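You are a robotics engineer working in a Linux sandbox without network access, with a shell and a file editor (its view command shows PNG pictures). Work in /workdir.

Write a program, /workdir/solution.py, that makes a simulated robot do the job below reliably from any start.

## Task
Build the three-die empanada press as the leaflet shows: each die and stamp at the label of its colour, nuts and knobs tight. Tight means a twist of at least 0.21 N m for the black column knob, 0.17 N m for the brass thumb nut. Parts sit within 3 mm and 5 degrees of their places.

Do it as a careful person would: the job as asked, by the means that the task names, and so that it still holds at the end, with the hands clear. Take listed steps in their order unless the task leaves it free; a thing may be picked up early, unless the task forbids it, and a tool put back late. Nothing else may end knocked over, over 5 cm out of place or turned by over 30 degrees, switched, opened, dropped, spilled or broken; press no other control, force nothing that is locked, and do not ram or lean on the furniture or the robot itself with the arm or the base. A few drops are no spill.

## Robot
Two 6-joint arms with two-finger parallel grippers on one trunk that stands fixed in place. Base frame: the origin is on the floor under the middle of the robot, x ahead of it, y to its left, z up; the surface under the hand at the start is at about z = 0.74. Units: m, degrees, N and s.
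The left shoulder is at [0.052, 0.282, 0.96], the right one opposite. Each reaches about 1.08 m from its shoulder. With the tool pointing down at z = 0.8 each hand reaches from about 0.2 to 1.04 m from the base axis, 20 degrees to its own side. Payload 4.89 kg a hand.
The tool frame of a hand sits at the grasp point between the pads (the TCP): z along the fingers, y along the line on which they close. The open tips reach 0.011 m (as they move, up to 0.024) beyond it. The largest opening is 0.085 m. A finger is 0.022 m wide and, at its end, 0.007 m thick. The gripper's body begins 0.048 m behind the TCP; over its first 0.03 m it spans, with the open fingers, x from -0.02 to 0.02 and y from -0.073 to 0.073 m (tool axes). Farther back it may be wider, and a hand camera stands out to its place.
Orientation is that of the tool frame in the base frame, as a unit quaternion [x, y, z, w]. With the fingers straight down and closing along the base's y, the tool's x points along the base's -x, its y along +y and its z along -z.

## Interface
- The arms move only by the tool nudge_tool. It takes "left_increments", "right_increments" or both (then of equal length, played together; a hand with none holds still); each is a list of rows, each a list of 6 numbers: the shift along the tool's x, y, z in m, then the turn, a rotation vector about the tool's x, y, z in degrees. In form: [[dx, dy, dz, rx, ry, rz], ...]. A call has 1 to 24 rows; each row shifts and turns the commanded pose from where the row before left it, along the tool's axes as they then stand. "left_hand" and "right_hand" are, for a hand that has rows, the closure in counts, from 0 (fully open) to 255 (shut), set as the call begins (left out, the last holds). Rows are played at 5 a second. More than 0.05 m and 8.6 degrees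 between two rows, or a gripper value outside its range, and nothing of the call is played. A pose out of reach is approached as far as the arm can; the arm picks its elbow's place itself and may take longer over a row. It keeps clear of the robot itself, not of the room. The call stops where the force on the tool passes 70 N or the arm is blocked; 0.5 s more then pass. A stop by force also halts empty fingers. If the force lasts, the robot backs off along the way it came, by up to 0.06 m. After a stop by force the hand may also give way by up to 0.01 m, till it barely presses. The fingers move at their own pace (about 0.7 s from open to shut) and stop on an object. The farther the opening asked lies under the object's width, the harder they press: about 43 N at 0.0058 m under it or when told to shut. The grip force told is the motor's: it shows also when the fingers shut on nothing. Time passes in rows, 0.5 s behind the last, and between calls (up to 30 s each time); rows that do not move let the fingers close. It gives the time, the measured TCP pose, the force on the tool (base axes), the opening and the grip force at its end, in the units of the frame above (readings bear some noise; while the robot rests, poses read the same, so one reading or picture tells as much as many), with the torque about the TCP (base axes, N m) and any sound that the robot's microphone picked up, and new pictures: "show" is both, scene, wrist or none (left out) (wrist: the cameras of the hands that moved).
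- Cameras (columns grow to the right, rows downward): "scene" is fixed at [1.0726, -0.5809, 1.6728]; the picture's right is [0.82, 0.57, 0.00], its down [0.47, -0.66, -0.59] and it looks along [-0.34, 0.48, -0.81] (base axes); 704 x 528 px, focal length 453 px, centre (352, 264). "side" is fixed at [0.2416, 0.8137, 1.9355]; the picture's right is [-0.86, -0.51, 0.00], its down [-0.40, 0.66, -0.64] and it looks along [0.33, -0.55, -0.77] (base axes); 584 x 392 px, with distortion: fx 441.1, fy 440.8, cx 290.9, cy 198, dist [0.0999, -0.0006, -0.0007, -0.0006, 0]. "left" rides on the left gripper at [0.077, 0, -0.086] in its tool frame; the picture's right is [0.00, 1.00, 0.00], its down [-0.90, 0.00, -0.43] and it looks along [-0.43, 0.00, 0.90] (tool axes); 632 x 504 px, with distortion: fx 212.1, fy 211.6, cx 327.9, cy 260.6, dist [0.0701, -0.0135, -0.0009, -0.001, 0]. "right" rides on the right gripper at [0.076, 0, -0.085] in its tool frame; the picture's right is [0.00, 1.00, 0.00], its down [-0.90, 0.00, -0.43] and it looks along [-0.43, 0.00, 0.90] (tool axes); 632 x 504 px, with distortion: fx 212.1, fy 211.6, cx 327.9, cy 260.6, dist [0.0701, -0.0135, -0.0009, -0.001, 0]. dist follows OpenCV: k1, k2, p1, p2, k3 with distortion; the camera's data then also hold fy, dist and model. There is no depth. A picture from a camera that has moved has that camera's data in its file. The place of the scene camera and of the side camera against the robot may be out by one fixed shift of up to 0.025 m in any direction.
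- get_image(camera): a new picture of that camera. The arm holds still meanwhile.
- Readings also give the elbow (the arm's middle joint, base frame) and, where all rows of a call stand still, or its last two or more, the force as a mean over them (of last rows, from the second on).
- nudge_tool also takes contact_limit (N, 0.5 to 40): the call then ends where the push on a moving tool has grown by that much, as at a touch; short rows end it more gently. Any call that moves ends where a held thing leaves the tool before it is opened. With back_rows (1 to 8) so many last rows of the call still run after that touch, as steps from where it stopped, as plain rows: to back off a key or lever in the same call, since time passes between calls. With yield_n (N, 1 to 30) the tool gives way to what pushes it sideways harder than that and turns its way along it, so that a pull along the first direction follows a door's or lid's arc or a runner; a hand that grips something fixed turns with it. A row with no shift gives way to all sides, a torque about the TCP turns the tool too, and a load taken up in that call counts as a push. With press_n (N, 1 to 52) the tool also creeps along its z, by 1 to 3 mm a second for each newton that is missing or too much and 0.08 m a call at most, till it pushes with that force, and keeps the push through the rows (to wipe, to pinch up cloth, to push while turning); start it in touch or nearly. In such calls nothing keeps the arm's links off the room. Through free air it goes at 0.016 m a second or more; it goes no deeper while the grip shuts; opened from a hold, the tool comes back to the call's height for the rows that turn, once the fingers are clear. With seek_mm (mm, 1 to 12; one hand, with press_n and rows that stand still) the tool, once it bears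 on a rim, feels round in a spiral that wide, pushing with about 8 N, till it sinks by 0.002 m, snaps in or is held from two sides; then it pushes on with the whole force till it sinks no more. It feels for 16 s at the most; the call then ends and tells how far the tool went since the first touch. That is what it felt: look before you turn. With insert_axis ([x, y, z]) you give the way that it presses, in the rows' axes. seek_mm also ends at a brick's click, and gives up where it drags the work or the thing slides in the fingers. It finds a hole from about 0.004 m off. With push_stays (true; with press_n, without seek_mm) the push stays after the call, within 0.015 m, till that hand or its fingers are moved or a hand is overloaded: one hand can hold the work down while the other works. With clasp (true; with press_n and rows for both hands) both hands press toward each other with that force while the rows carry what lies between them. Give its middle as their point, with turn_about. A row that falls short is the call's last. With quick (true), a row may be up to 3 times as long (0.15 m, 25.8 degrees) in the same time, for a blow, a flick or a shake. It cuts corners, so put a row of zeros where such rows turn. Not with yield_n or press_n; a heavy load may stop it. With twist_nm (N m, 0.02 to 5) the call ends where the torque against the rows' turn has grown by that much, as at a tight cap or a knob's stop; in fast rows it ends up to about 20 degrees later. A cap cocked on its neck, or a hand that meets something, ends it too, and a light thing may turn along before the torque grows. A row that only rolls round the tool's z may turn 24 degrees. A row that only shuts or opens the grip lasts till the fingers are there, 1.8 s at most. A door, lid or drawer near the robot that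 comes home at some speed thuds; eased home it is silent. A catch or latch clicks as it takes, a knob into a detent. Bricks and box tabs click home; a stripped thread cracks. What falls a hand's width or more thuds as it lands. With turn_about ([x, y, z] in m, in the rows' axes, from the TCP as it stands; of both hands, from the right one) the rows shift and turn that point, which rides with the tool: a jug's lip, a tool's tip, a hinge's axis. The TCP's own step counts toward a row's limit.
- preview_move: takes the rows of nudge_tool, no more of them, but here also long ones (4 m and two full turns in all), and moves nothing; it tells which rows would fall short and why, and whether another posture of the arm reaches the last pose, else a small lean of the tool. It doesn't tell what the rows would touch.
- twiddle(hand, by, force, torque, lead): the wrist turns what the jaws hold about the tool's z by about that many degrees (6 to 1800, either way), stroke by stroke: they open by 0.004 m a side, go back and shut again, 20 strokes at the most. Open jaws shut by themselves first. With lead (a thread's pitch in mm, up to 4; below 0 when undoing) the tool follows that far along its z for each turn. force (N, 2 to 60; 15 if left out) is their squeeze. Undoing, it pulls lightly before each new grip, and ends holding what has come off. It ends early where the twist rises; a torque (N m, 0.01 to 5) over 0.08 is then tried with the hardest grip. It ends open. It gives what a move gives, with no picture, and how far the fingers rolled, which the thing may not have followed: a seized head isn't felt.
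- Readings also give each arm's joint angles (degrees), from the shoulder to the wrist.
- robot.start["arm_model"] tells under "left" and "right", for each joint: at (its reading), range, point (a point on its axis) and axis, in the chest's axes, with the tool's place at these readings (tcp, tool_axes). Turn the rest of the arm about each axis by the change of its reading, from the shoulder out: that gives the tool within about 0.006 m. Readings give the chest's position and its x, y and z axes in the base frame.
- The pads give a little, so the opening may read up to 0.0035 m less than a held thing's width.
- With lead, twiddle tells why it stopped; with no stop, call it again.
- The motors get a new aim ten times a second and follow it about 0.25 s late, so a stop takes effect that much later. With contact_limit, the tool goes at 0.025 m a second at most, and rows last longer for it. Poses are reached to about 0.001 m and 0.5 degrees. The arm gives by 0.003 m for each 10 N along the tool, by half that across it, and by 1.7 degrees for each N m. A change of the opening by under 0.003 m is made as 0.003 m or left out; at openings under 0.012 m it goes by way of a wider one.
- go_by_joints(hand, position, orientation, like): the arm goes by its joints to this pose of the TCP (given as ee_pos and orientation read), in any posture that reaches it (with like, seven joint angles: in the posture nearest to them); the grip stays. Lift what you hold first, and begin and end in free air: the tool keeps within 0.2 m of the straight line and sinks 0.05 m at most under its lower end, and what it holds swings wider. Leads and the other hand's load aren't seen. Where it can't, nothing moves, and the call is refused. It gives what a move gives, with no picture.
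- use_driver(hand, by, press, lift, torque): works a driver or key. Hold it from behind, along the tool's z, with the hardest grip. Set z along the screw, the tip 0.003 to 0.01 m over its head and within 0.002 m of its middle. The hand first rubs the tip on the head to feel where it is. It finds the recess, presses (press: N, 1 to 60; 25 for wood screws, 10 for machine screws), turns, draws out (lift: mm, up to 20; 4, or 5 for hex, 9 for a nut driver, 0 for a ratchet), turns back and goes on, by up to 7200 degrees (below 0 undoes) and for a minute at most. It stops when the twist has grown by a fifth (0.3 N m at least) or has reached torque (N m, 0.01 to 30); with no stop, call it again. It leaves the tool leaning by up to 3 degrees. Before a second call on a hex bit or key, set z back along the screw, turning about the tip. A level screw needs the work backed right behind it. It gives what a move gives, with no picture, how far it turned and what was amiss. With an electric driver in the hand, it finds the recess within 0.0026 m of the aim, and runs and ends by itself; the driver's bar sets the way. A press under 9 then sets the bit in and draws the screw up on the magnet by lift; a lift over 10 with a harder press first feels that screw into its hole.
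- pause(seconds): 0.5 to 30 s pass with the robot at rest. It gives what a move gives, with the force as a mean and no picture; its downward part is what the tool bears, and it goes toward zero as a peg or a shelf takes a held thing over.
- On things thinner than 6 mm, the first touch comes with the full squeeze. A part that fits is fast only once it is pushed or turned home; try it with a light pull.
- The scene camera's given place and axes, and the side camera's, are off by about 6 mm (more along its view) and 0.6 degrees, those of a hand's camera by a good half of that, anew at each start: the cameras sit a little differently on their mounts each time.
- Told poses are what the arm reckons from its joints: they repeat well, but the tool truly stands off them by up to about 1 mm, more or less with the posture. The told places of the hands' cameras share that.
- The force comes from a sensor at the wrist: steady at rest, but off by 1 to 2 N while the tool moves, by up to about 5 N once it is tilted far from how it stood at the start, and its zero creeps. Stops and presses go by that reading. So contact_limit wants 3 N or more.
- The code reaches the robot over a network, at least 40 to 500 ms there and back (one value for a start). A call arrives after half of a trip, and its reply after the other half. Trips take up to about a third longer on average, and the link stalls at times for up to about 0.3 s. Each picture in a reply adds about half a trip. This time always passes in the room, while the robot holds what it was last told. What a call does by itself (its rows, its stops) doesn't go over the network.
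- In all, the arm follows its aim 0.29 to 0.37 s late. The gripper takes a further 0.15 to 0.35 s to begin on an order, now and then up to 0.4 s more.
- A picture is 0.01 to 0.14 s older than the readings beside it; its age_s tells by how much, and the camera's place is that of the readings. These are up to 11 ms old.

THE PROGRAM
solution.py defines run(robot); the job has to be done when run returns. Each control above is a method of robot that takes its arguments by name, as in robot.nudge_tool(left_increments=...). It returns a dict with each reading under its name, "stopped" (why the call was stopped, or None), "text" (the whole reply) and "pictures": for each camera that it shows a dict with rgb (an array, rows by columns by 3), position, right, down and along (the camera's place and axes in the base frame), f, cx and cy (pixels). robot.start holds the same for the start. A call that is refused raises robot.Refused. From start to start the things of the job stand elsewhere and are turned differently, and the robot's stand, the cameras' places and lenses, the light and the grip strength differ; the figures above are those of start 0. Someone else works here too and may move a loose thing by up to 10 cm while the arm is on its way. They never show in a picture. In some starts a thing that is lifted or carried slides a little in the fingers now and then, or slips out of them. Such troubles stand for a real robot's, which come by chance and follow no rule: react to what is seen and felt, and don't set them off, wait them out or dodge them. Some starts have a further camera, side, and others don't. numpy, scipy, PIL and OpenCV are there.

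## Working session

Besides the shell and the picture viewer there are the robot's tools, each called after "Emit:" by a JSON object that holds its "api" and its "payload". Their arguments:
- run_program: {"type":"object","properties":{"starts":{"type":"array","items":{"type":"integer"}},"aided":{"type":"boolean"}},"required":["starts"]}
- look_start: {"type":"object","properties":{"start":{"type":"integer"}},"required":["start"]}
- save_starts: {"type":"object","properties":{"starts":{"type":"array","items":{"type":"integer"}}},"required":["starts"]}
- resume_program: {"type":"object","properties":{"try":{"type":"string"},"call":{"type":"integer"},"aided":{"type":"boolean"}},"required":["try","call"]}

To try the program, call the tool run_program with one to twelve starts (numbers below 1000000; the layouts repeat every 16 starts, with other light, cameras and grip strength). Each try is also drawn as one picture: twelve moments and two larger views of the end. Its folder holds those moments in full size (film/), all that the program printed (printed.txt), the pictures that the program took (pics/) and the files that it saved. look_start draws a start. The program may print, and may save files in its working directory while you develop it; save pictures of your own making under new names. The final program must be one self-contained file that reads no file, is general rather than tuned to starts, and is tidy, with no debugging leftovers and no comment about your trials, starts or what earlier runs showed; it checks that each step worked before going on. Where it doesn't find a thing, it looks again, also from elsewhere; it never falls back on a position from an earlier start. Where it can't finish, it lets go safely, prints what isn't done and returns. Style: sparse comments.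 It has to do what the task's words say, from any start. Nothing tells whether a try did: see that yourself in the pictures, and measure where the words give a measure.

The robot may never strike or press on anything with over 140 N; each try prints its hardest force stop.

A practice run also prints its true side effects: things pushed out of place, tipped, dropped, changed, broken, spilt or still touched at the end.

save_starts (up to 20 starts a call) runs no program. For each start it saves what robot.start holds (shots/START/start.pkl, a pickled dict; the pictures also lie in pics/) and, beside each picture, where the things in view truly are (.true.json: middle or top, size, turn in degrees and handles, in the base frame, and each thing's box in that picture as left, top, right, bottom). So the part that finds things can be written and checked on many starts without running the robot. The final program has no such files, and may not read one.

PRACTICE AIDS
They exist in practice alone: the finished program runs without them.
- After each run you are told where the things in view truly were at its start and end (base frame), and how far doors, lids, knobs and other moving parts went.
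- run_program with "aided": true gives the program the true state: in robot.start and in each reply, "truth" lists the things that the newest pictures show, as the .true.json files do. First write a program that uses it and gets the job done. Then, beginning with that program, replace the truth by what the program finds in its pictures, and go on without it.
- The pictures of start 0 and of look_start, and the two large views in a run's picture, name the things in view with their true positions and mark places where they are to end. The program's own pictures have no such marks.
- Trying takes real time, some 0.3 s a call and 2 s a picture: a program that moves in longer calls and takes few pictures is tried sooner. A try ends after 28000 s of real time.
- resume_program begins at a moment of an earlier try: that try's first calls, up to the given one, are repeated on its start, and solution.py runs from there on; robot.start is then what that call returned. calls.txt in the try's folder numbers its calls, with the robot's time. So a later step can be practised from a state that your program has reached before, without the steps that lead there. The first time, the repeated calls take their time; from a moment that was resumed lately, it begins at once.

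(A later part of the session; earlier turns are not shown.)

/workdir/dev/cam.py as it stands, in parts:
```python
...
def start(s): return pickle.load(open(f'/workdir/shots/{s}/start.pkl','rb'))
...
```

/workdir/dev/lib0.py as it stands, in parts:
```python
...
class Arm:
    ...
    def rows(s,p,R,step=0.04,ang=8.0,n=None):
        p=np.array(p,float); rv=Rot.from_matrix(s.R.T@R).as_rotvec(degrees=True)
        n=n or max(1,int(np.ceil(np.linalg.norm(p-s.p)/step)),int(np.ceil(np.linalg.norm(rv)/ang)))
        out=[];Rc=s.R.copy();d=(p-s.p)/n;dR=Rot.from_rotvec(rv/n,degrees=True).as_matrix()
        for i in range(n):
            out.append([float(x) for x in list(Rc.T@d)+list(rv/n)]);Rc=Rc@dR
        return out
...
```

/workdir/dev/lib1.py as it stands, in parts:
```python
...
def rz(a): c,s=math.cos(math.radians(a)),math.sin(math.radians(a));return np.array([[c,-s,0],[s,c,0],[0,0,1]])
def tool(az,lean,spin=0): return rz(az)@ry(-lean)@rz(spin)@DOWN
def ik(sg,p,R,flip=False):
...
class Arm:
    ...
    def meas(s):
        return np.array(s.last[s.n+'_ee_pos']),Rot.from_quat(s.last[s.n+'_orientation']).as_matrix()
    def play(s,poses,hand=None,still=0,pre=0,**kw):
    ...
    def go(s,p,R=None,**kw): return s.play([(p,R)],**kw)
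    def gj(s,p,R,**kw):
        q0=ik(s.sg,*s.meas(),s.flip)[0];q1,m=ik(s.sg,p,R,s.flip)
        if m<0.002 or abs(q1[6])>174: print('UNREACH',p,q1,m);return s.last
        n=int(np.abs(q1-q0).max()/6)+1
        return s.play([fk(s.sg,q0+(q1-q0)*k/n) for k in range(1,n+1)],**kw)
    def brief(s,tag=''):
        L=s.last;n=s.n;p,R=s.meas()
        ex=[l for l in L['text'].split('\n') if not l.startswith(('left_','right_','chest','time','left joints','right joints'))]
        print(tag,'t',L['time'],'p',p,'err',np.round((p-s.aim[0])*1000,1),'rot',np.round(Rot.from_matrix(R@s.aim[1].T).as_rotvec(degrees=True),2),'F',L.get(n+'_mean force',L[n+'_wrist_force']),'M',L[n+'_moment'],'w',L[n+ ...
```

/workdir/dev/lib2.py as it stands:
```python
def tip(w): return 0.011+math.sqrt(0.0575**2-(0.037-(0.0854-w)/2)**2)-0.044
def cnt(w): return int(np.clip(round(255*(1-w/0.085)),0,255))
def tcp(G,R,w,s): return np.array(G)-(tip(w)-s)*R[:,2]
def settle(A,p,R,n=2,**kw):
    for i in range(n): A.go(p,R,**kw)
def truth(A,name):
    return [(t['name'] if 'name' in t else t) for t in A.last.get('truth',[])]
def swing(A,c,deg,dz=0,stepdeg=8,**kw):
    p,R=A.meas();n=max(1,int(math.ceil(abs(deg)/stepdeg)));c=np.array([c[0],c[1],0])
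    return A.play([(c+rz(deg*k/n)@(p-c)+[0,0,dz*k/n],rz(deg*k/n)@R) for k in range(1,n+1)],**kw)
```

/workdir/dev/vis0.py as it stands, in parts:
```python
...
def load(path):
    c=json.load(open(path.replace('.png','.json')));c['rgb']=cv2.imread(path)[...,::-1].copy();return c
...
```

View /tmp/m.png

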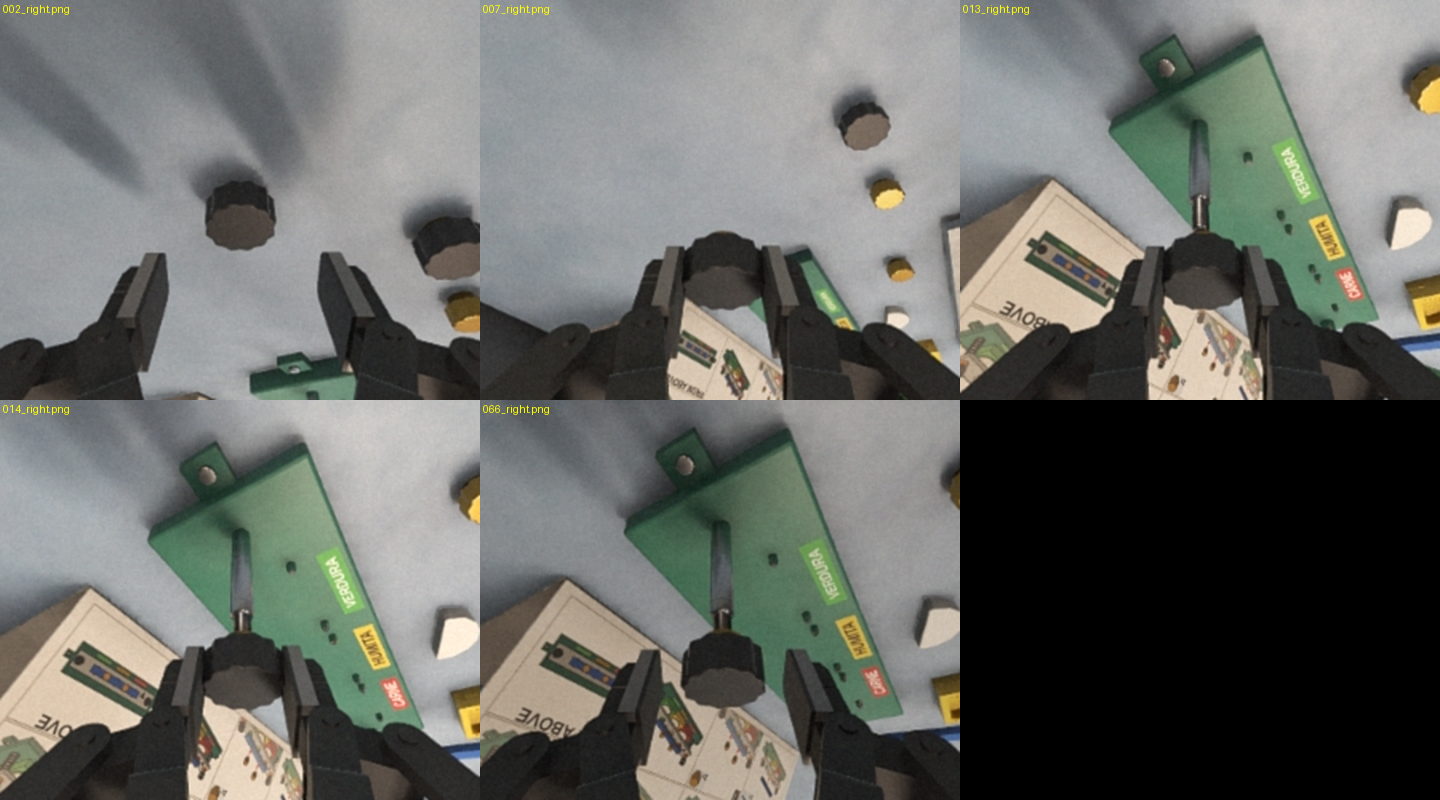

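```bash
cd /workdir; cat > dev/e2.py <<'EOF'
def run(robot):
    sh={'last':robot.start};A=Arm(robot,'right',sh)
    cmd=list(A.meas())
    def mv(p1,R1,tag,still=0,n=None,**kw):
        p,R=cmd;rows=[]
        rv=Rot.from_matrix(R.T@R1).as_rotvec(degrees=True);d=np.array(p1)-p
        n=n or max(1,int(np.ceil(np.linalg.norm(d)/0.045)),int(np.ceil(np.linalg.norm(rv)/8.4)))
        dR=Rot.from_rotvec(rv/n,degrees=True).as_matrix()
        for i in range(n):
            rows.append([float(x) for x in list(R.T@d/n)+list(rv/n)]);R=R@dR
        t=sh['last']['time']
        sh['last']=robot.nudge_tool(right_increments=rows+[[0.]*6]*still,**kw);cmd[:]=[np.array(p1),R1]
        pm,Rm=A.meas()
        print(tag,'%.1f'%(sh['last']['time']-t),np.round((pm-p1)*1000,1),np.round(Rot.from_matrix(Rm@R1.T).as_rotvec(degrees=True),2),sh['last']['right_grip_width'],sh['last']['right_wrist_force'])
    R=tool(30,40,0);p=np.array([0.95,-0.2,0.95])
    mv(p,R,'long');mv(p,R,'still');mv(p,R,'still')
    for d in ([0,0,-.03],[0,0,-.003],[0,0,-.003],[0,.0005,0],[0,.0005,0],[0,-.0005,0],[0,-.0005,0],[.0005,0,0],[-.0005,0,0],[0,0,.003],[0,0,-.003]):
        p=p+d;mv(p,R,str(d))
    mv(p,R,'still')
    p=p+[0,0,-.02];mv(p,R,'slow',n=10)
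    p=p+[0,0,.02];mv(p,R,'up');p=p+[0,0,-.02];mv(p,R,'slow cl',n=10,contact_limit=4)
    for az in (-20,30,-20): R=tool(az,40,0);mv(p,R,'az%d'%az)
    R=tool(30,40,0);mv(p,R,'quick',n=2,quick=True);mv(p,R,'still')
    for h in (150,120,150,120): mv(p,R,'hand%d'%h,right_hand=h)
    for h,az in ((150,-20),(120,30)): R=tool(az,40,0);mv(p,R,'hand+move%d'%h,right_hand=h)
EOF
cat dev/lib1.py dev/lib2.py dev/e2.py > solution.py
```

```text
(no output)
```

Emit:
{"api": "run_program", "payload": {"starts": [0]}}

```text
start 0: the program ran to its end; ended at 48 s after 29 calls; force stops 0; side effects: none; picture: runs/008_start0/film.png
truly, at the start (base frame, m): red empanada die middle [0.641, 0.282, 0.75], turned 66.0 degrees; ejector pad middle [0.69, 0.385, 0.746], turned -113.0 degrees; red flavour stamp middle [0.678, -0.203, 0.757], turned -96.0 degrees; yellow empanada die middle [0.819, 0.201, 0.75], turned -90.0 degrees; ejector pad middle [0.664, 0.489, 0.746], turned -178.0 degrees; yellow flavour stamp middle [0.661, -0.132, 0.757], turned -109.0 degrees; green empanada die middle [0.866, 0.427, 0.75], turned -62.0 degrees; ejector pad middle [0.829, 0.059, 0.746], turned -105.0 degrees; green flavour stamp middle [0.684, -0.329, 0.757], turned -7.0 degrees; crimping platen middle [0.733, 0.043, 0.763], turned -92.0 degrees; blue clamp bar middle [0.908, 0.304, 0.745], turned -9.0 degrees; return spring middle [0.791, 0.45, 0.767], turned 59.0 degrees; stop collar middle [0.879, -0.502, 0.744], turned 31.0 degrees; return spring middle [0.648, 0.539, 0.767], turned -130.0 degrees; stop collar middle [0.65, -0.412, 0.744], turned -113.0 degrees; black column knob middle [0.873, -0.345, 0.751], turned 14.0 degrees
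truly, at the end (base frame, m): red empanada die middle [0.641, 0.282, 0.75], turned 66.0 degrees; ejector pad middle [0.69, 0.385, 0.746], turned -113.0 degrees; red flavour stamp middle [0.678, -0.203, 0.757], turned -96.0 degrees; yellow empanada die middle [0.819, 0.201, 0.75], turned -90.0 degrees; ejector pad middle [0.664, 0.489, 0.746], turned -178.0 degrees; yellow flavour stamp middle [0.661, -0.132, 0.757], turned -109.0 degrees; green empanada die middle [0.866, 0.427, 0.75], turned -62.0 degrees; ejector pad middle [0.829, 0.059, 0.746], turned -105.0 degrees; green flavour stamp middle [0.684, -0.329, 0.757], turned -7.0 degrees; crimping platen middle [0.733, 0.043, 0.763], turned -92.0 degrees; blue clamp bar middle [0.908, 0.304, 0.745], turned -9.0 degrees; return spring middle [0.791, 0.45, 0.767], turned 59.0 degrees; stop collar middle [0.879, -0.502, 0.744], turned 31.0 degrees; return spring middle [0.648, 0.539, 0.767], turned -130.0 degrees; stop collar middle [0.65, -0.412, 0.744], turned -113.0 degrees; black column knob middle [0.873, -0.345, 0.751], turned 14.0 degrees
long 2.7 [-0.4  0.9  0. ] [-0.19  0.23  0.18] 0.0851 [2.0, -0.6, 0.9]
still 1.2 [-0.2  0.6 -0.3] [-0.02  0.16  0.11] 0.0851 [2.1, -0.7, 0.8]
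still 1.1 [-0.2  0.6 -0.3] [-0.02  0.16  0.11] 0.0851 [2.1, -0.4, 0.6]
[0, 0, -0.03] 1.3 [0.2 0.7 0.3] [-0.02  0.16  0.11] 0.0851 [2.4, -0.4, 1.3]
[0, 0, -0.003] 1.2 [0.8 1.4 0.2] [-0.02  0.16  0.11] 0.0851 [2.3, 0.1, 2.0]
[0, 0, -0.003] 1.3 [0.7 1.3 0. ] [-0.02  0.16  0.11] 0.0851 [1.8, 0.1, 1.7]
[0, 0.0005, 0] 1.2 [0.6 0.8 0. ] [-0.02  0.16  0.11] 0.0851 [1.9, 0.1, 1.7]
[0, 0.0005, 0] 1.2 [0.2 1.  0.1] [-0.02  0.16  0.11] 0.0851 [1.5, -0.4, 1.4]
[0, -0.0005, 0] 1.3 [0.7 0.9 0.2] [-0.02  0.16  0.11] 0.0851 [1.5, 0.3, 1.6]
[0, -0.0005, 0] 1.3 [0.7 1.4 0.2] [-0.02  0.16  0.11] 0.0851 [1.4, 0.4, 1.6]
[0.0005, 0, 0] 1.2 [0.3 1.4 0.1] [-0.02  0.16  0.11] 0.0851 [1.4, 0.4, 1.4]
[-0.0005, 0, 0] 1.2 [0.7 1.4 0.1] [-0.02  0.16  0.11] 0.0851 [1.4, 0.3, 1.5]
[0, 0, 0.003] 1.2 [0.4 1.3 0.5] [-0.02  0.16  0.11] 0.0851 [1.7, 0.3, 2.0]
[0, 0, -0.003] 1.3 [0.5 1.4 0.4] [-0.02  0.16  0.11] 0.0851 [1.8, 0.0, 1.3]
still 1.2 [0.5 1.4 0.4] [-0.02  0.16  0.11] 0.0851 [1.7, -0.2, 1.3]
slow 3.1 [-0.4  0.9 -0.3] [-0.02  0.16  0.11] 0.0851 [2.8, -0.1, 1.3]
up 1.2 [-0.2  1.   0.4] [-0.02  0.16  0.11] 0.0851 [1.8, 0.6, 1.6]
slow cl 3.0 [-0.2  0.9  0.1] [-0.02  0.16  0.11] 0.0851 [1.8, -0.3, 1.4]
az-20 2.3 [-0.6  0.1  0. ] [-0.15  0.03  0.22] 0.0851 [1.4, 0.0, 0.2]
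az30 2.3 [-0.7  0.2  0.1] [-0.03 -0.22  0.06] 0.0851 [1.6, -0.1, 2.0]
az-20 2.2 [-0.8  1.1  0.3] [-0.05 -0.25  0.15] 0.0851 [0.6, -0.9, 0.9]
quick 1.4 [-0.2  0.4  0.7] [-0.28 -0.13 -0.03] 0.0851 [1.5, 0.5, 1.2]
still 1.2 [-0.2  0.5  0.7] [-0.03 -0.22  0.06] 0.0851 [1.5, 0.5, 0.6]
hand150 2.1 [-0.2  0.5  0.6] [-0.03 -0.22  0.06] 0.0348 [1.5, 0.4, 0.6]
hand120 1.6 [-0.2  0.5  0.6] [-0.03 -0.22  0.06] 0.0448 [1.5, 0.4, 0.4]
hand150 1.6 [-0.2  0.5  0.6] [-0.03 -0.22  0.06] 0.0348 [1.6, 0.3, 0.4]
hand120 1.5 [-0.2  0.5  0.6] [-0.03 -0.22  0.06] 0.0448 [1.5, 0.7, 0.3]
hand+move150 2.4 [-0.8  1.   0.2] [-0.03 -0.14  0.14] 0.0348 [0.7, -0.2, 0.5]
hand+move120 2.3 [-0.4  1.   0.3] [ 0.11 -0.18 -0.  ] 0.0448 [2.2, -0.2, 1.7]
```

```bash
cd /workdir; python3 - <<'EOF'
import pickle
s=pickle.load(open('shots/0/start.pkl','rb'))
print([ (j['range']) for j in s['arm_model']['left']['joints']] if 'joints' in s['arm_model']['left'] else str(s['arm_model']['left'])[:900])
exec(open('dev/lib1.py').read())
for sg,p,R in ((1,[0.75,0.1,0.95],tool(-20,90,90)),(1,[0.75,0.1,0.95],tool(-20,90,-90)),(1,[1.018,0.08,0.857],tool(-20,90,90)),(-1,[0.92,0.03,0.857],tool(25,90,90)),(-1,[0.92,0.03,0.857],tool(25,90,-90))):
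    print(ik(sg,p,R,True))
print(ik(1,[0.735,0.083,0.78],tool(-2,45,180)),ik(1,[0.93,0.07,0.88],tool(0,45,180)))
EOF
cat > dev/e3.py <<'EOF'
def run(robot):
    sh={'last':robot.start};L=Arm(robot,'left',sh);A=Arm(robot,'right',sh)
    def tk(n):
        r=robot.get_image(camera='scene');print('   truth',[(t['centre'],t['yaw'],t['tilt'],t['foot_top_z']) for t in r.get('truth',[]) if n in t['name']])
    A.gj([0.55,-0.55,1.1],tool(0,0,0))
    R=tool(-2,45,180);G=np.array([0.733,0.043,0.754+0.020])+rz(-2)@[0,0.04,0];p=tcp(G,R,0.006,0.012)
    L.gj(p+[0,0,0.08],R,hand=cnt(0.03));L.go(p+[0,0,0.04],R,show='wrist');L.go(p,R,step=0.01);L.play([],still=3);L.brief('at')
    L.play([],hand=255,still=1);L.brief('grip')
    L.go(p+[0,0,0.13],R,step=0.02,still=3,show='wrist');L.brief('up');tk('platen')
    R=tool(0,45,180);G=np.array([0.9296,0.070,0.843+0.034]);p=tcp(G,R,0.006,0.012)
    L.gj(p+[0,0,0.03],R);L.go(p+[0,0,0.012],R,still=3,show='both');L.brief('over');tk('platen')
    L.go(p+[0,0,-0.05],R,step=0.003,contact_limit=4,show='wrist');L.brief('touch');tk('platen')
    L.play([],still=3,press_n=8,seek_mm=4,insert_axis=[float(x) for x in R.T@[0,0,-1]],show='wrist');L.brief('seek');tk('platen')
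    L.play([],hand=cnt(0.03),still=1);L.go(p+[-0.05,0,0.05],R);tk('platen')
    L.gj([0.55,0.6,1.1],tool(30,0,180))
    R=tool(25,90,90);p=np.array([0.72,-0.15,1.0]);q,m=ik(-1,p,R,True)
    sh['last']=robot.go_by_joints(hand='right',position=[float(x) for x in p],orientation=[float(x) for x in Rot.from_matrix(R).as_quat()],like=[float(x) for x in q]);A.aim=(p,R);A.brief('flip');print(q,sh['last']['right_joint angles'])
    A.flip=True;A.gj([0.86,0.0,0.857],R,hand=cnt(0.012),show='both');A.brief('horiz');print(sh['last']['right_joint angles'])
    A.gj(p,R)
    R=tool(0,0,0);p=np.array([0.6,-0.4,1.05]);q,m=ik(-1,p,R)
    sh['last']=robot.go_by_joints(hand='right',position=[float(x) for x in p],orientation=[float(x) for x in Rot.from_matrix(R).as_quat()],like=[float(x) for x in q]);A.aim=(p,R);A.brief('unflip');print(q,sh['last']['right_joint angles'])
EOF
cat dev/lib1.py dev/lib2.py dev/e3.py | sed "s/'stop',L\['stopped'\],ex)/[e[:150] for e in ex])/" > solution.py
```

```text
{'at': [3.34, 17.88, 0.0, 79.77, 97.64, 89.99, 3.32], 'range': [[-170.0, 170.0], [-95.0, 112.0], [0.0, 0.0], [2.0, 164.0], [-66.0, 273.0], [-170.0, 170.0], [-175.0, 175.0]], 'point': [[0.06, 0.42, 0.0], [0.052, 0.2822, 0.0], [0.052, 0.2822, 0.0], [0.1899, 0.4054, 0.4045], [0.5777, 0.3828, 0.3523], [0.5703, 0.256, 0.3523], [0.6701, 0.2501, 0.2523]], 'axis': [[0.0, 0.0, -1.0], [0.0583, 0.9983, 0.0], [0.0, 0.0, 0.0], [0.0583, 0.9983, 0.0], [-0.0583, -0.9983, 0.0], [0.9983, -0.0583, -0.0002], [0.0002, 0.0001, 1.0]], 'slides': [False, False, False, False, False, False, False], 'tcp': [0.6701, 0.2501, 0.1102], 'tool_axes': [[-1.0, 0.0003, 0.0002], [0.0003, 1.0, -0.0001], [-0.0002, -0.0001, -1.0]]}
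(array([ 12.21320999,  31.33437918,   0.        , 102.80932283,
        44.143702  , -82.21320999, -90.        ]), 0.3066901210401092)
(array([ 12.21320999,  31.33437918,   0.        , 102.80932283,
        44.143702  , -82.21320999,  90.        ]), 0.3066901210401092)
(array([  9.43395193,  70.1239227 ,   0.        ,  41.97836959,
        22.10229229, -79.43395193, -90.        ]), 0.0541179590858859)
(array([ 17.89833943,  62.77014717,   0.        ,  57.47717001,
        30.24731718, -82.89833943,  90.        ]), 0.10046026675644804)
(array([ 17.89833943,  62.77014717,   0.        ,  57.47717001,
        30.24731718, -82.89833943, -90.        ]), 0.10046026675644804)
(array([  20.45767409,   50.950778  ,    0.        ,  100.84116437,
        195.27967693,  102.93660644, -166.720408  ]), 0.2958297652961942) (array([  16.7303072 ,   58.28816435,    0.        ,   62.63529486,
        164.68477674,  101.74479442, -168.00036171]), 0.11882716277567495)
```

Emit:
{"api": "run_program", "payload": {"starts": [0], "aided": true}}

```text
start 0: the program ran to its end; ended at 72 s after 23 calls; force stops 0; side effects: none; picture: runs/009_start0/film.png
truly, at the start (base frame, m): red empanada die middle [0.641, 0.282, 0.75], turned 66.0 degrees; ejector pad middle [0.69, 0.385, 0.746], turned -113.0 degrees; red flavour stamp middle [0.678, -0.203, 0.757], turned -96.0 degrees; yellow empanada die middle [0.819, 0.201, 0.75], turned -90.0 degrees; ejector pad middle [0.664, 0.489, 0.746], turned -178.0 degrees; yellow flavour stamp middle [0.661, -0.132, 0.757], turned -109.0 degrees; green empanada die middle [0.866, 0.427, 0.75], turned -62.0 degrees; ejector pad middle [0.829, 0.059, 0.746], turned -105.0 degrees; green flavour stamp middle [0.684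, -0.329, 0.757], turned -7.0 degrees; crimping platen middle [0.733, 0.043, 0.763], turned -92.0 degrees; blue clamp bar middle [0.908, 0.304, 0.745], turned -9.0 degrees; return spring middle [0.791, 0.45, 0.767], turned 59.0 degrees; stop collar middle [0.879, -0.502, 0.744], turned 31.0 degrees; return spring middle [0.648, 0.539, 0.767], turned -130.0 degrees; stop collar middle [0.65, -0.412, 0.744], turned -113.0 degrees; black column knob middle [0.873, -0.345, 0.751], turned 14.0 degrees
truly, at the end (base frame, m): red empanada die middle [0.641, 0.282, 0.75], turned 66.0 degrees; ejector pad middle [0.69, 0.385, 0.746], turned -113.0 degrees; red flavour stamp middle [0.678, -0.203, 0.757], turned -96.0 degrees; yellow empanada die middle [0.819, 0.201, 0.75], turned -90.0 degrees; ejector pad middle [0.664, 0.489, 0.746], turned -178.0 degrees; yellow flavour stamp middle [0.661, -0.132, 0.757], turned -109.0 degrees; green empanada die middle [0.866, 0.427, 0.75], turned -62.0 degrees; ejector pad middle [0.829, 0.059, 0.746], turned -105.0 degrees; green flavour stamp middle [0.684, -0.329, 0.757], turned -7.0 degrees; crimping platen middle [0.931, 0.03, 0.783], turned -90.0 degrees; blue clamp bar middle [0.908, 0.304, 0.745], turned -9.0 degrees; return spring middle [0.791, 0.45, 0.767], turned 59.0 degrees; stop collar middle [0.879, -0.502, 0.744], turned 31.0 degrees; return spring middle [0.648, 0.539, 0.767], turned -130.0 degrees; stop collar middle [0.65, -0.412, 0.744], turned -113.0 degrees; black column knob middle [0.873, -0.345, 0.751], turned 14.0 degrees
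at t 16.2 p [0.7261 0.0838 0.7825] err [0.  0.  0.1] rot [0. 0. 0.] F [-0.04, 1.58, 0.65] M [-0.23, 0.06, -0.21] w 0.03 0.0 []
grip t 18.0 p [0.7261 0.0837 0.7825] err [ 0.  -0.1  0. ] rot [-0.11  0.   -0.04] F [-0.02, 1.42, 0.81] M [-0.3, 0.08, -0.22] w 0.0055 41.8 []
up t 21.0 p [0.7264 0.0828 0.9122] err [ 0.8 -0.5 -0.6] rot [0.18 0.18 0.09] F [-0.27, 1.76, -4.36] M [-0.04, 0.01, -0.22] w 0.0055 41.8 []
   truth [([0.733, 0.043, 0.893], -92.0, 0, [0.869, 0.917])]
over t 26.0 p [0.921  0.0695 0.8979] err [ 0.2 -0.5  0.1] rot [-0.06 -0.03 -0.15] F [-0.12, 1.52, -3.92] M [-0.06, 0.11, -0.22] w 0.0055 41.3 []
   truth [([0.929, 0.03, 0.879], -90.0, 0, [0.855, 0.903])]
touch t 32.1 p [0.9211 0.0698 0.8361] err [ 0.3 -0.2  0.3] rot [-0.11 -0.28 -0.04] F [2.7, 0.7, -2.7] M [-0.06, 0.11, -0.22] w 0.0055 42.3 []
   truth [([0.929, 0.03, 0.817], -90.0, 0, [0.793, 0.841])]
seek t 52.5 p [0.9234 0.0696 0.8021] err [  2.3  -0.2 -34. ] rot [0.14 0.47 2.05] F [-0.64, 1.7, 2.4] M [-0.04, 0.19, -0.19] w 0.0055 41.7 ['the left tool went since the first touch: [0.0022, -0.0004, -0.0014]']
   truth [([0.931, 0.03, 0.783], -90.0, 5, [0.758, 0.809])]
   truth [([0.931, 0.03, 0.783], -90.0, 5, [0.758, 0.809])]
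UNREACH [0.55, 0.6, 1.1] [-35.04484343   2.003806     0.          94.25564859  96.25945459
  90.         174.95515657] 0.26061587686338716
flip t 62.9 p [ 0.7199 -0.1496  0.9999] err [-0.1  0.4 -0.1] rot [-0.02 -0.18  0.  ] F [2.6, -0.3, 2.3] M [-0.09, 0.28, 0.3] w 0.0851 0.0 []
[  4.32701205  21.38662035   0.         109.33504325  40.72166359
 -69.32701205  90.        ] [4.3, 21.4, 0.0, 109.4, 41.1, -69.3, 90.0]
horiz t 65.1 p [ 8.594e-01 -3.000e-04  8.569e-01] err [-0.6 -0.3 -0.1] rot [0.22 0.34 0.11] F [2.6, -0.6, 2.3] M [-0.09, 0.28, 0.35] w 0.012 0.1 []
[16.9, 54.4, 0.0, 75.1, 39.3, -81.8, 90.2]
unflip t 71.9 p [ 0.6    -0.3998  1.0501] err [0.  0.2 0.1] rot [ 0.   -0.11  0.11] F [-0.1, 1.0, 0.5] M [-0.13, -0.01, -0.01] w 0.012 0.0 []
[-12.23680386   5.69547642   0.          97.71305366 103.40853008
  90.         -12.23680386] [-12.2, 5.6, 0.0, 97.8, 103.5, 90.0, -12.3]
```

```bash
mkdir -p /workdir/src; cd /workdir/src; cat > a_geo.py <<'EOF'
"""Assembles the three-die empanada press, guided by the two hand cameras and the wrist force."""
import itertools
import math

import cv2
import numpy as np
from scipy.spatial.transform import Rotation

MM = 0.001
UP = np.array([0.0, 0.0, 1.0])


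class Failed(Exception):
    """A step did not work out; it may be tried again."""


# ---------------------------------------------------------------- frames

def rx(deg):
    c, s = math.cos(math.radians(deg)), math.sin(math.radians(deg))
    return np.array([[1, 0, 0], [0, c, -s], [0, s, c]])


def ry(deg):
    c, s = math.cos(math.radians(deg)), math.sin(math.radians(deg))
    return np.array([[c, 0, s], [0, 1, 0], [-s, 0, c]])


def rz(deg):
    c, s = math.cos(math.radians(deg)), math.sin(math.radians(deg))
    return np.array([[c, -s, 0], [s, c, 0], [0, 0, 1]])


def from_rotvec(v):
    return cv2.Rodrigues(np.array(v, float))[0]


def rotvec(R):
    return Rotation.from_matrix(R).as_rotvec()


def pose(p=(0, 0, 0), R=None):
    T = np.eye(4)
    T[:3, 3] = p
    if R is not None:
        T[:3, :3] = R
    return T


def inverse(T):
    return pose(-T[:3, :3].T @ T[:3, 3], T[:3, :3].T)


def apply(T, points):
    return np.asarray(points) @ T[:3, :3].T + T[:3, 3]


def shifted(T, d):
    return pose(T[:3, 3] + d, T[:3, :3])


def turned(T, R, centre):
    return pose(centre + R @ (T[:3, 3] - centre), R @ T[:3, :3])


def wrap(deg, period=360):
    return (deg + period / 2) % period - period / 2


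def yaw_of(T):
    return math.degrees(math.atan2(T[1, 0], T[0, 0]))


def tilt_of(T):
    return math.degrees(math.acos(np.clip(T[2, 2], -1, 1)))


def apart(A, B):
    return float(np.linalg.norm(A[:2, 3] - B[:2, 3]))


def tool_axes(heading, lean, spin):
    """Fingers leaning towards a heading. Spin 0 has the camera below the hand, 180 above it."""
    return rz(heading) @ ry(-lean) @ rz(spin) @ np.diag([-1.0, 1.0, -1.0])


# ---------------------------------------------------------------- arm and gripper

JOINT_LOW = np.array([-168, -93, 0, 8, -64, -168, -173.5])
JOINT_HIGH = np.array([168, 110, 0, 162, 271, 168, 173.5])
UPPER_ARM, FOREARM, WRIST_OFFSET, WRIST_LINK, HAND = 0.425, 0.392, 0.134, 0.1, 0.242
FLIP_TOOL = np.diag([-1.0, 1.0, -1.0])


def shoulder(side):
    return np.array([0.06, 0.42 * side, 0.96])


def joints_for(side, T, flipped=False):
    """Joint angles for a tool pose, or None where it is out of reach."""
    w = T[:3, 3] - HAND * T[:3, 2] - shoulder(side)
    r = math.hypot(w[0], w[1])
    if r < 0.25:
        return None
    pan = math.degrees(math.atan2(w[1], w[0]) + side * math.asin(WRIST_OFFSET / r))
    M = rz(-pan) @ T[:3, :3] @ FLIP_TOOL
    sway = math.degrees(math.asin(max(-1.0, min(1.0, -M[1, 2]))))
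    pitch = math.degrees(math.atan2(M[0, 2], M[2, 2]))
    roll = math.degrees(math.atan2(M[1, 0], M[1, 1]))
    if flipped:
        sway, pitch, roll = 180 - sway, pitch + 180, roll + 180
    u = math.sqrt(r * r - WRIST_OFFSET ** 2) - WRIST_LINK * math.cos(math.radians(pitch))
    v = w[2] + WRIST_LINK * math.sin(math.radians(pitch))
    c = (u * u + v * v - UPPER_ARM ** 2 - FOREARM ** 2) / (2 * UPPER_ARM * FOREARM)
    if abs(c) > 1:
        return None
    bend = math.acos(c)
    lift = math.atan2(u, v) - math.atan2(FOREARM * math.sin(bend), UPPER_ARM + FOREARM * c)
    lift, bend = math.degrees(lift), math.degrees(bend)
    q = np.array([-side * pan, lift, 0, bend, (lift + bend - pitch + 76) % 360 - 76,
                  wrap(90 + side * sway), wrap(side * roll)])
    return q if (q >= JOINT_LOW).all() and (q <= JOINT_HIGH).all() else None


def arm_at(side, q):
    """The tool pose, and balls (x, y, z, radius) that cover the forearm and the wrist."""
    A = rz(-side * q[0])
    B = A @ ry(q[1] + q[3] - q[4])
    R = B @ rx(side * (q[5] - 90)) @ rz(side * q[6]) @ FLIP_TOOL
    elbow = shoulder(side) + A @ ry(q[1])[:, 2] * UPPER_ARM
    forearm_end = elbow + A @ ry(q[1] + q[3])[:, 2] * FOREARM
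    knuckle = forearm_end - side * WRIST_OFFSET * A[:, 1]
    wrist = knuckle + WRIST_LINK * B[:, 0]
    chain = [(elbow, forearm_end, 0.05), (forearm_end + side * 0.02 * A[:, 1], knuckle, 0.046),
             (knuckle - 0.02 * B[:, 0], wrist, 0.046), (wrist - 0.02 * R[:, 2], wrist + 0.11 * R[:, 2], 0.046)]
    f = np.linspace(0, 1, 6)[:, None]
    balls = np.vstack([np.c_[a + (b - a) * f, np.full(6, r)] for a, b, r in chain])
    return pose(wrist + HAND * R[:, 2], R), balls


def tip_reach(opening):
    """How far the finger tips lie beyond the TCP."""
    return math.sqrt(0.0575 ** 2 - (opening / 2 - 0.0057) ** 2) - 0.033


def counts(opening):
    return int(np.clip(round(255 * (1 - opening / 0.085)), 0, 255))

EOF
cat > b_models.py <<'EOF'

# ---------------------------------------------------------------- shapes of the parts

def rectangle(w, h, x=0.0, y=0.0):
    return np.array([[-w, -h], [w, -h], [w, h], [-w, h]]) / 2 + [x, y]


def circle(diameter, x=0.0, y=0.0, n=24):
    a = np.arange(n) * 2 * np.pi / n
    return np.c_[np.cos(a), np.sin(a)] * diameter / 2 / math.cos(math.pi / n) + [x, y]


def mirrored(half):
    return np.array(half + [(-x, y) for x, y in reversed(half)], float)


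def outline(polygon):
    """Points along a polygon, with their tangents and outward normals."""
    points, tangents = [], []
    for a, b in zip(polygon, np.roll(polygon, -1, 0)):
        length = np.linalg.norm(b - a)
        n = max(1, round(min(length / (3.5 * MM), math.sqrt(length / (0.3 * MM)))))
        points += [a + (b - a) * (k + 0.5) / n for k in range(n)]
        tangents += [(b - a) / length] * n
    tangents = np.array(tangents)
    return np.array(points), tangents, tangents[:, ::-1] * [1, -1]


def with_z(xy, z):
    return np.c_[xy, np.full(len(xy), z)]


class Prism:
    """An upright convex prism, given in mm."""

    def __init__(self, polygon, z0, z1, seen=True):
        self.polygon, self.z0, self.z1, self.seen = np.array(polygon) * MM, z0 * MM, z1 * MM, seen
        self.smooth = len(polygon) > 8
        side = np.roll(self.polygon, -1, 0) - self.polygon
        self.normals = side[:, ::-1] * [1, -1] / np.linalg.norm(side, axis=1, keepdims=True)
        self.planes = np.vstack([with_z(self.normals, 0), UP, -UP])
        self.offsets = np.r_[(self.normals * self.polygon).sum(1), self.z1, -self.z0]
        self.corners = np.vstack([with_z(self.polygon, self.z0), with_z(self.polygon, self.z1)])
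        self.low, self.high = self.corners.min(0), self.corners.max(0)

    def edges(self):
        """Rows of: point, tangent, the normals of the two faces that meet there, and whether they crease."""
        p, t, n = outline(self.polygon)
        rows = [np.c_[with_z(p, z), with_z(t, 0), with_z(n, 0), np.tile(face, (len(p), 1)), np.ones(len(p))]
                for z, face in ((self.z1, UP), (self.z0, -UP))]
        count = max(2, min(8, round((self.z1 - self.z0) / (4 * MM))))
        m = len(self.polygon)
        for k in range(count):
            z = self.z0 + (self.z1 - self.z0) * (k + 0.5) / count
            rows.append(np.c_[with_z(self.polygon, z), np.tile(UP, (m, 1)), with_z(self.normals, 0),
                              with_z(np.roll(self.normals, 1, 0), 0), np.full(m, not self.smooth)])
        return np.vstack(rows)

    def hides(self, points, eye, margin):
        """Which of the points lie behind this prism, grown by the margin, as seen from the eye."""
        gap = self.offsets + margin - points @ self.planes.T
        rate = (eye - points) @ self.planes.T
        t = gap / np.where(np.abs(rate) < 1e-12, 1e-12, rate)
        enter = np.where(rate < 0, t, 0).max(1)
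        leave = np.where(rate >= 0, t, 1).min(1)
        return leave > np.maximum(enter, 0)

    def distance(self, points):
        flat = (points[:, :2] @ self.normals.T - self.offsets[:-2]).max(1)
        if not self.smooth:
            box = np.maximum(self.low[:2] - points[:, :2], points[:, :2] - self.high[:2])
            flat = np.where((box > 0).all(1), np.hypot(box[:, 0], box[:, 1]), flat)
        tall = np.maximum(self.z0 - points[:, 2], points[:, 2] - self.z1)
        return np.where((flat > 0) & (tall > 0), np.hypot(flat, tall), np.maximum(flat, tall))


class Shape:
    """Prisms, the first being the main body, and outlines (marks) on its top face."""

    def __init__(self, prisms, marks=(), period=360):
        self.prisms, self.period = prisms, period
        body = prisms[0]
        self.top, self.height = body.z1, max(p.z1 for p in prisms)
        self.marks = [np.array(m) * MM for m in marks]
        rows = [p.edges() for p in prisms if p.seen]
        for p, t, _ in map(outline, self.marks):
            rows.append(np.c_[with_z(p, self.top), with_z(t, 0), np.tile([0, 0, 1, 0, 0, 1, 1], (len(p), 1))])
        self.edges = np.vstack(rows)
        self.corners = np.vstack([p.corners for p in prisms])
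        self.radius = float(np.linalg.norm(self.corners[:, :2], axis=1).max())
        self.centre = np.array([0, 0, self.height / 2])
        face = outline(body.polygon)
        self.face = with_z(face[0] - 3 * MM * face[2], self.top)

    def edges_seen(self, eye):
        e = self.edges
        a, b = (((eye - e[:, :3]) * e[:, k:k + 3]).sum(1) > 0 for k in (6, 9))
        e = e[(a != b) | (a & b & (e[:, 12] > 0))]
        if len(self.prisms) > 1:
            e = e[~np.any([p.hides(e[:, :3], eye, -0.3 * MM) for p in self.prisms], 0)]
        return e[:, :3], e[:, 3:6]


STATIONS = (-80 * MM, 0.0, 80 * MM)
COLUMNS = (-145 * MM, 145 * MM)
STUDS = (-40 * MM, 40 * MM)
SHAPES = {
    'die': Shape([Prism(rectangle(76, 48), 0, 20)],
                 [mirrored([(6.3, -11.5), (17.5, -6.6), (25.3, 2), (28, 13.3), (25.6, 17.4)])]),
    'pad': Shape([Prism(mirrored([(6, -13.3), (17, -8.5), (24.2, 0.2), (26.6, 10.3), (25, 13.5)]), 0, 12)]),
    'spring': Shape([Prism(circle(22), 0, 55)], period=0),
    'platen': Shape([Prism(rectangle(320, 54), 3.5, 14)] + [Prism(circle(5.7, x, n=12), 14, 47) for x in (-40, 40)],
                    [circle(16.8, -145, n=16), circle(12.8, 145, n=16), [(-125, 0), (-115, -22), (-105, 0)]]
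                    + [rectangle(17.8, 17.8, x) for x in (-80, 0, 80)]),
    'collar': Shape([Prism(circle(26), 0, 9)], [circle(8.6, n=12)], period=0),
    'knob': Shape([Prism(circle(31.2), 7, 22), Prism(circle(17), 0, 7, seen=False)], period=0),
    'stamp': Shape([Prism(circle(28), 22, 34), Prism(rectangle(16, 16), 0, 22, seen=False)], period=0),
    'bar': Shape([Prism(rectangle(196, 24), 0, 10)], [circle(7.6, x, n=12) for x in (-40, 40)], period=180),
    'nut': Shape([Prism(circle(23.4), 5, 19), Prism(circle(15), 0, 5, seen=False)], period=0),
    'base': Shape([Prism(rectangle(338, 102), 0, 18)]
                  + [Prism(circle(d, x), 18, 83) for d, x in ((15, -145), (11, 145))]
                  + [Prism(circle(7, x, n=12), 83, 103) for x in (-145, 145)], period=180),
}
LABELS = [rectangle(60, 14.3, x / MM, -40) * MM for x in STATIONS]

# Carries prisms whose outline is drawn in the tool's y and z, and whose height runs along its x.
FINGER_PLANE = pose(R=np.array([[0.0, 0, 1], [1, 0, 0], [0, 1, 0]]))


def finger_prisms(opening):
    w, t = opening / 2 / MM, tip_reach(opening) / MM
    pieces = [([(w, t), (w, t - 38), (w + 15, t - 38), (w + 7.5, t)], 11),
              ([(w + 2, t - 37), (w + 2, t - 52), (w + 31, t - 64), (w + 29, t - 52), (w + 15, t - 30)], 14),
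              ([(w + 1, t - 42), (7, -74), (36, -92), (w + 31, -84), (w + 31, t - 58), (w + 12, t - 39)], 20)]
    prisms = [Prism(rectangle(80, 70, 0, -100), -38, 38), Prism(rectangle(60, 20, 0, -66), -18, 18)]
    for points, half in pieces:
        for side in (1, -1):
            hull = cv2.convexHull(np.float32(points) * np.float32([side, 1]))[:, 0].astype(float)
            prisms.append(Prism(hull, -half, half))
    return prisms


class Part:
    def __init__(self, kind, T, colour=None):
        self.kind, self.shape, self.T, self.colour = kind, SHAPES[kind], T, colour
        self.fitted = False

    def __str__(self):
        return f'{self.colour} {self.kind}' if self.colour else self.kind

EOF
cat > c_vision.py <<'EOF'

# ---------------------------------------------------------------- pictures

def sample(image, uv):
    uv = uv.astype(np.float32)
    if uv.ndim == 2:
        return sample(image, uv[None])[0]
    return cv2.remap(image, uv[..., 0], uv[..., 1], cv2.INTER_LINEAR, borderMode=cv2.BORDER_REPLICATE)


class View:
    """A hand camera's picture. `mount` corrects the camera's told place and axes, and is shared by its views."""

    def __init__(self, picture, tool, opening, mount):
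        self.rgb = np.asarray(picture['rgb'])[..., :3]
        self.image = cv2.GaussianBlur(self.rgb.astype(np.float32), (0, 0), 0.6)
        u, _, v = np.linalg.svd(np.array([picture['right'], picture['down'], picture['along']], float).T)
        self.told = pose(picture['position'], u @ v)
        self.focal = np.array([picture['f'], picture.get('fy', picture['f'])])
        self.middle = np.array([picture['cx'], picture['cy']])
        self.dist = picture.get('dist', [0] * 5)
        self.tool, self.opening, self.mount = tool, opening, mount
        self.fingers = finger_prisms(opening)
        self.free = np.zeros(self.rgb.shape[:2], np.uint8)
        self.free[5:-5, 5:-5] = 1
        for prism in self.fingers:
            corners = apply(inverse(self.camera) @ tool @ FINGER_PLANE, prism.corners)
            uv = self.pixels(corners[corners[:, 2] > 0.008])
            cv2.fillConvexPoly(self.free, cv2.convexHull(np.int32(uv)), 0)
        self.free = cv2.erode(self.free, np.ones((13, 13), np.uint8)).astype(np.float32)
        self.table = np.median(self.image[self.free > 0], axis=0)

    @property
    def camera(self):
        return self.told @ pose(self.mount[:3], from_rotvec(self.mount[3:]))

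    def pixels(self, q):
        z = np.maximum(q[..., 2], 1e-3)
        x, y = np.clip(q[..., 0] / z, -2.2, 2.2), np.clip(q[..., 1] / z, -2.2, 2.2)
        k1, k2, p1, p2, k3 = self.dist
        r = np.minimum(x * x + y * y, 4.0)
        g = 1 + r * (k1 + r * (k2 + r * k3))
        xy = np.stack([x * g + 2 * p1 * x * y + p2 * (r + 2 * x * x),
                       y * g + p1 * (r + 2 * y * y) + 2 * p2 * x * y], -1)
        return xy * self.focal + self.middle

    def project(self, points):
        return self.pixels(apply(inverse(self.camera), points))

    def shows(self, points, others=(), close=False):
        """Which points are in sight. With `close` they may lie in front of the fingers."""
        eye, uv = self.camera[:3, 3], self.project(points)
        clear = sample(self.free, uv) > 0.99
        if close:
            to = inverse(self.tool @ FINGER_PLANE)
            clear = ~np.any([p.hides(apply(to, points), apply(to, eye), 1.2 * MM) for p in self.fingers], 0)
            clear &= ((uv > 6) & (uv < np.array(self.rgb.shape[1::-1]) - 6)).all(1)
        for part in others:
            to = inverse(part.T)
            for prism in part.shape.prisms:
                if clear.any():
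                    clear &= ~prism.hides(apply(to, points), apply(to, eye), -0.3 * MM if part.fitted else MM)
        return clear

    def tint(self, rgb):
        """Lightness, red against green and green against blue, all relative to the table."""
        c = np.log((rgb + 10) / (self.table + 10))
        return np.stack([c.mean(-1), c[..., 0] - c[..., 1], c[..., 1] - c[..., 2]], -1)

    def edges_near(self, points, tangents, reach, weights=None):
        """For each model point: the best edge across it within reach, its normal and its strength."""
        uv = self.project(points)
        along = self.project(points + tangents * 1e-4) - uv
        along /= np.linalg.norm(along, axis=1, keepdims=True) + 1e-12
        normal = along[:, ::-1] * [1, -1]
        steps = np.arange(-reach - 1.0, reach + 1.1, 0.5)
        line = uv[:, None] + steps[None, :, None] * normal[:, None]
        profile = sum(sample(self.image, line + k * along[:, None]) for k in (-1, 0, 1)) / 3
        slope = profile[:, 2:] - profile[:, :-2]
        if weights is None:
            slope = np.linalg.norm(slope, axis=2) * 15 / np.sqrt(profile[:, 1:-1].mean(2) + 60)
        else:
            slope = (slope * weights[:, None]).sum(2)
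        steps = steps[2:-2]
        peak = (slope[:, 1:-1] >= slope[:, 2:]) & (slope[:, 1:-1] > slope[:, :-2])
        merit = np.sqrt(np.maximum(slope[:, 1:-1], 0)) * peak * np.exp(-0.7 * (steps / reach) ** 2)
        best, k = merit.argmax(1), np.arange(len(points))
        a, b, c = slope[k, best], slope[k, best + 1], slope[k, best + 2]
        offset = steps[best] + np.clip(0.25 * (a - c) / np.minimum(a - 2 * b + c, -1e-6), -0.5, 0.5)
        return uv + offset[:, None] * normal, normal, b * (merit.max(1) > 0)


def solve(residuals, x, spread, scale, rounds=3):
    """Robust Gauss-Newton on pixel residuals, with a prior of the given spread around zero."""
    free = np.flatnonzero(spread)
    for _ in range(rounds):
        r, weight = residuals(x)
        J = np.array([(residuals(x + 1e-5 * np.eye(len(x))[k])[0] - r) / 1e-5 for k in free]).T
        weight = weight / (1 + (r / scale) ** 2)
        prior = 1 / spread[free] ** 2
        x = x.copy()
        x[free] -= np.linalg.solve(J.T @ (J * weight[:, None]) + np.diag(prior), J.T @ (weight * r) + prior * x[free])
    return x


def moved(T, x, centre):
    return shifted(turned(T, from_rotvec(x[3:6]), centre), x[:3])


def trust(strength):
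    return np.clip((strength - 4) / 8, 0, 1)


def fit(shape, T, views, spread, others=(), reaches=(4, 2.5, 1.5), close=False):
    """Fits a shape's edges to the views. Returns its pose, the share of edges found and how many are in sight."""
    centre, x, spread = apply(T, shape.centre), np.zeros(6), np.array(spread, float)
    sights = []
    for view in views:
        p, t = shape.edges_seen(apply(inverse(T), view.camera[:3, 3]))
        keep = view.shows(apply(T, p), others, close)
        if keep.sum() >= 8:
            sights.append((view, p[keep], t[keep]))
    if not sights:
        return T, 0.0, 0
    for reach in reaches:
        now = moved(T, x, centre)
        found = [v.edges_near(apply(now, p), t @ now[:3, :3].T, reach) for v, p, t in sights]
        weight = trust(np.concatenate([f[2] for f in found]))

        def residuals(x):
            at = moved(T, x, centre)
            return np.concatenate([((v.project(apply(at, p)) - uv) * n).sum(1)
                                   for (v, p, _), (uv, n, _) in zip(sights, found)]), weight
        x = solve(residuals, x, spread, 0.3 * reach)
    r = residuals(x)[0]
    return moved(T, x, centre), float(np.mean(weight * np.exp(-(r / 1.2) ** 2))), len(r)


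def lying_freely(shape, mm=20.0):
    return [mm * MM, mm * MM, 0, 0, 0, 0.3 if shape.period else 0]


def tint_of(shape, T, views):
    points = apply(T, shape.face)
    tints = [v.tint(sample(v.image, v.project(points)))[v.shows(points)] for v in views]
    tints = np.vstack(tints)
    return np.median(tints, axis=0) if len(tints) else np.zeros(3)


class Plane:
    """The views laid over one another on a level plane: the mean edge direction and the mean tint."""
    CELL = 1.5 * MM

    def __init__(self, views, z, low, high):
        self.low = np.array(low)
        xs, ys = (np.arange(a, b, self.CELL) for a, b in zip(low, high))
        points = np.stack(np.broadcast_arrays(xs[None], ys[:, None], z), -1)
        total, self.edge, self.tint = 0, 0, 0
        for view in views:
            uv = view.project(points)
            distance = np.linalg.norm(points - view.camera[:3, 3], axis=2)
            weight = cv2.erode(sample(view.free, uv), np.ones((3, 3))) * (0.3 / np.maximum(distance, 0.25)) ** 4
            tint = view.tint(sample(view.image, uv)).astype(np.float32)
            gx, gy = (cv2.Sobel(tint, cv2.CV_32F, *d, scale=0.125) for d in ((1, 0), (0, 1)))
            doubled = ((gx + 1j * gy) ** 2).sum(2)
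            self.edge += weight * doubled / (np.abs(doubled) + 0.03 ** 2)
            self.tint += weight[..., None] * tint
            total += weight
        self.edge = (self.edge / (total + 0.02)).astype(np.complex64)
        self.tint = (self.tint / (total[..., None] + 0.02)).astype(np.float32)

    def match(self, shape, gate, count):
        """The places (x, y, yaw) where the shape's top face fits best."""
        pieces = [outline(p) for p in [shape.prisms[0].polygon] + shape.marks]
        points, normals = np.vstack([p[0] for p in pieces]), np.vstack([p[2] for p in pieces])
        pad = int(shape.radius / self.CELL) + 2
        edge = np.pad(self.edge, pad)
        rows, columns = np.nonzero(gate)
        flat = (rows + pad) * edge.shape[1] + columns + pad
        best, best_yaw = np.full(len(flat), -1.0), np.zeros(len(flat))
        for yaw in np.arange(0, shape.period or 1, math.degrees(3 * MM / shape.radius)):
            R = rz(yaw)[:2, :2]
            cells = np.rint(points @ R.T / self.CELL).astype(int)
            facing = np.conj((normals @ R.T @ [1, 1j]) ** 2).astype(np.complex64)
            score = (edge.ravel()[flat[:, None] + cells[:, 1] * edge.shape[1] + cells[:, 0]] @ facing).real
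            best_yaw = np.where(score > best, yaw, best_yaw)
            best = np.maximum(best, score)
        xy, places = self.low + np.c_[columns, rows] * self.CELL, []
        while len(places) < count and len(best) and best.max() > 0.12 * len(points):
            k = best.argmax()
            places.append((*xy[k], best_yaw[k], best[k] / len(points)))
            best[np.linalg.norm(xy - xy[k], axis=1) < 12 * MM] = -1
        return places

EOF
cat > ../dev/off.py <<'EOF'
import glob,json,pickle,sys,time,re
for f in sorted(glob.glob('/workdir/src/[a-c]_*.py')): exec(compile(open(f).read(),f,'exec'))
def mount_tool(arm):
    A=np.array([[0,1,0],[-0.903,0,-0.43],[-0.43,0,0.903]]).T;u,_,v=np.linalg.svd(A)
    return pose([0.0765,0,-0.0855],u@v)
def load(path,mount=None,w=0.085):
    c=json.load(open(path.replace('.png','.json')));c['rgb']=cv2.imread(path)[...,::-1].copy()
    u,_,v=np.linalg.svd(np.array([c['right'],c['down'],c['along']],float).T)
    tool=pose(c['position'],u@v)@inverse(mount_tool(0))
    return View(c,tool,w,np.zeros(6) if mount is None else mount)
def truth(s):
    T={}
    for f in glob.glob(f'/workdir/shots/{s%16}/pics/*.true.json'):
        for t in json.load(open(f))['things']: T[(t['name'],tuple(t['centre']))]=t
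    out=[]
    for t in T.values():
        n=t['name'].split();k={'platen':'platen'}.get(n[-1],n[-1])
        out.append(Part(k,pose([t['centre'][0],t['centre'][1],0.74],rz(t['yaw'])),n[0] if k in('die','stamp') else None))
    return out
def draw(v,parts,scale=2,close=False,im=None,col=(255,0,255)):
    if im is None: im=cv2.resize(v.rgb,None,fx=scale,fy=scale,interpolation=cv2.INTER_CUBIC)
    for p in parts:
        P,_=p.shape.edges_seen(apply(inverse(p.T),v.camera[:3,3]));P=apply(p.T,P)
        if not len(P): continue
        ok=v.shows(P,[o for o in parts if o is not p],close)
        for u in (v.project(P)[ok]+0.5)*scale-0.5: cv2.circle(im,tuple(int(round(x)) for x in u),1 if scale>2 else 0,col,-1)
    return im
def save(im,f='/tmp/m.png'): cv2.imwrite(f,im[...,::-1])
def grid(ims,cols):
    h=max(i.shape[0] for i in ims);w=max(i.shape[1] for i in ims);W=np.zeros((h*((len(ims)+cols-1)//cols),w*cols,3),np.uint8)
    for k,i in enumerate(ims): W[(k//cols)*h:(k//cols)*h+i.shape[0],(k%cols)*w:(k%cols)*w+i.shape[1]]=i
    return W
EOF
cd ../dev; cat ../runs/006_start14/pics/002_left.json | head -c 900; python3 - <<'EOF'
exec(open('off.py').read())
ims=[]
for f,w in (('006_start14/pics/005_left',0.085),('007_start0/pics/002_right',0.06),('007_start0/pics/013_right',0.032),(glob.glob('/workdir/runs/009_start0/pics/*_left.png') and sorted(glob.glob('/workdir/runs/009_start0/pics/*_left.png'))[2][14:-4],0.0055)):
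    v=load('/workdir/runs/'+f+'.png',w=w);im=np.clip(v.rgb*1.6,0,255).astype(np.uint8);e=cv2.morphologyEx(v.free,cv2.MORPH_GRADIENT,np.ones((2,2)))>0;im[e]=(255,0,0);ims.append(im[230:])
save(grid(ims,2))
EOF
```

```text
{"position": [0.6634, 0.5, 1.0434], "right": [0.0001, 1.0, 0.0018], "down": [0.7637, -0.0012, 0.6457], "along": [0.6457, 0.0012, -0.7637], "f": 212.1, "cx": 327.9, "cy": 260.6, "fy": 211.6, "dist": [0.0701, -0.0135, -0.0009, -0.001, 0], "model": "radial", "age_s": 0.051}
```

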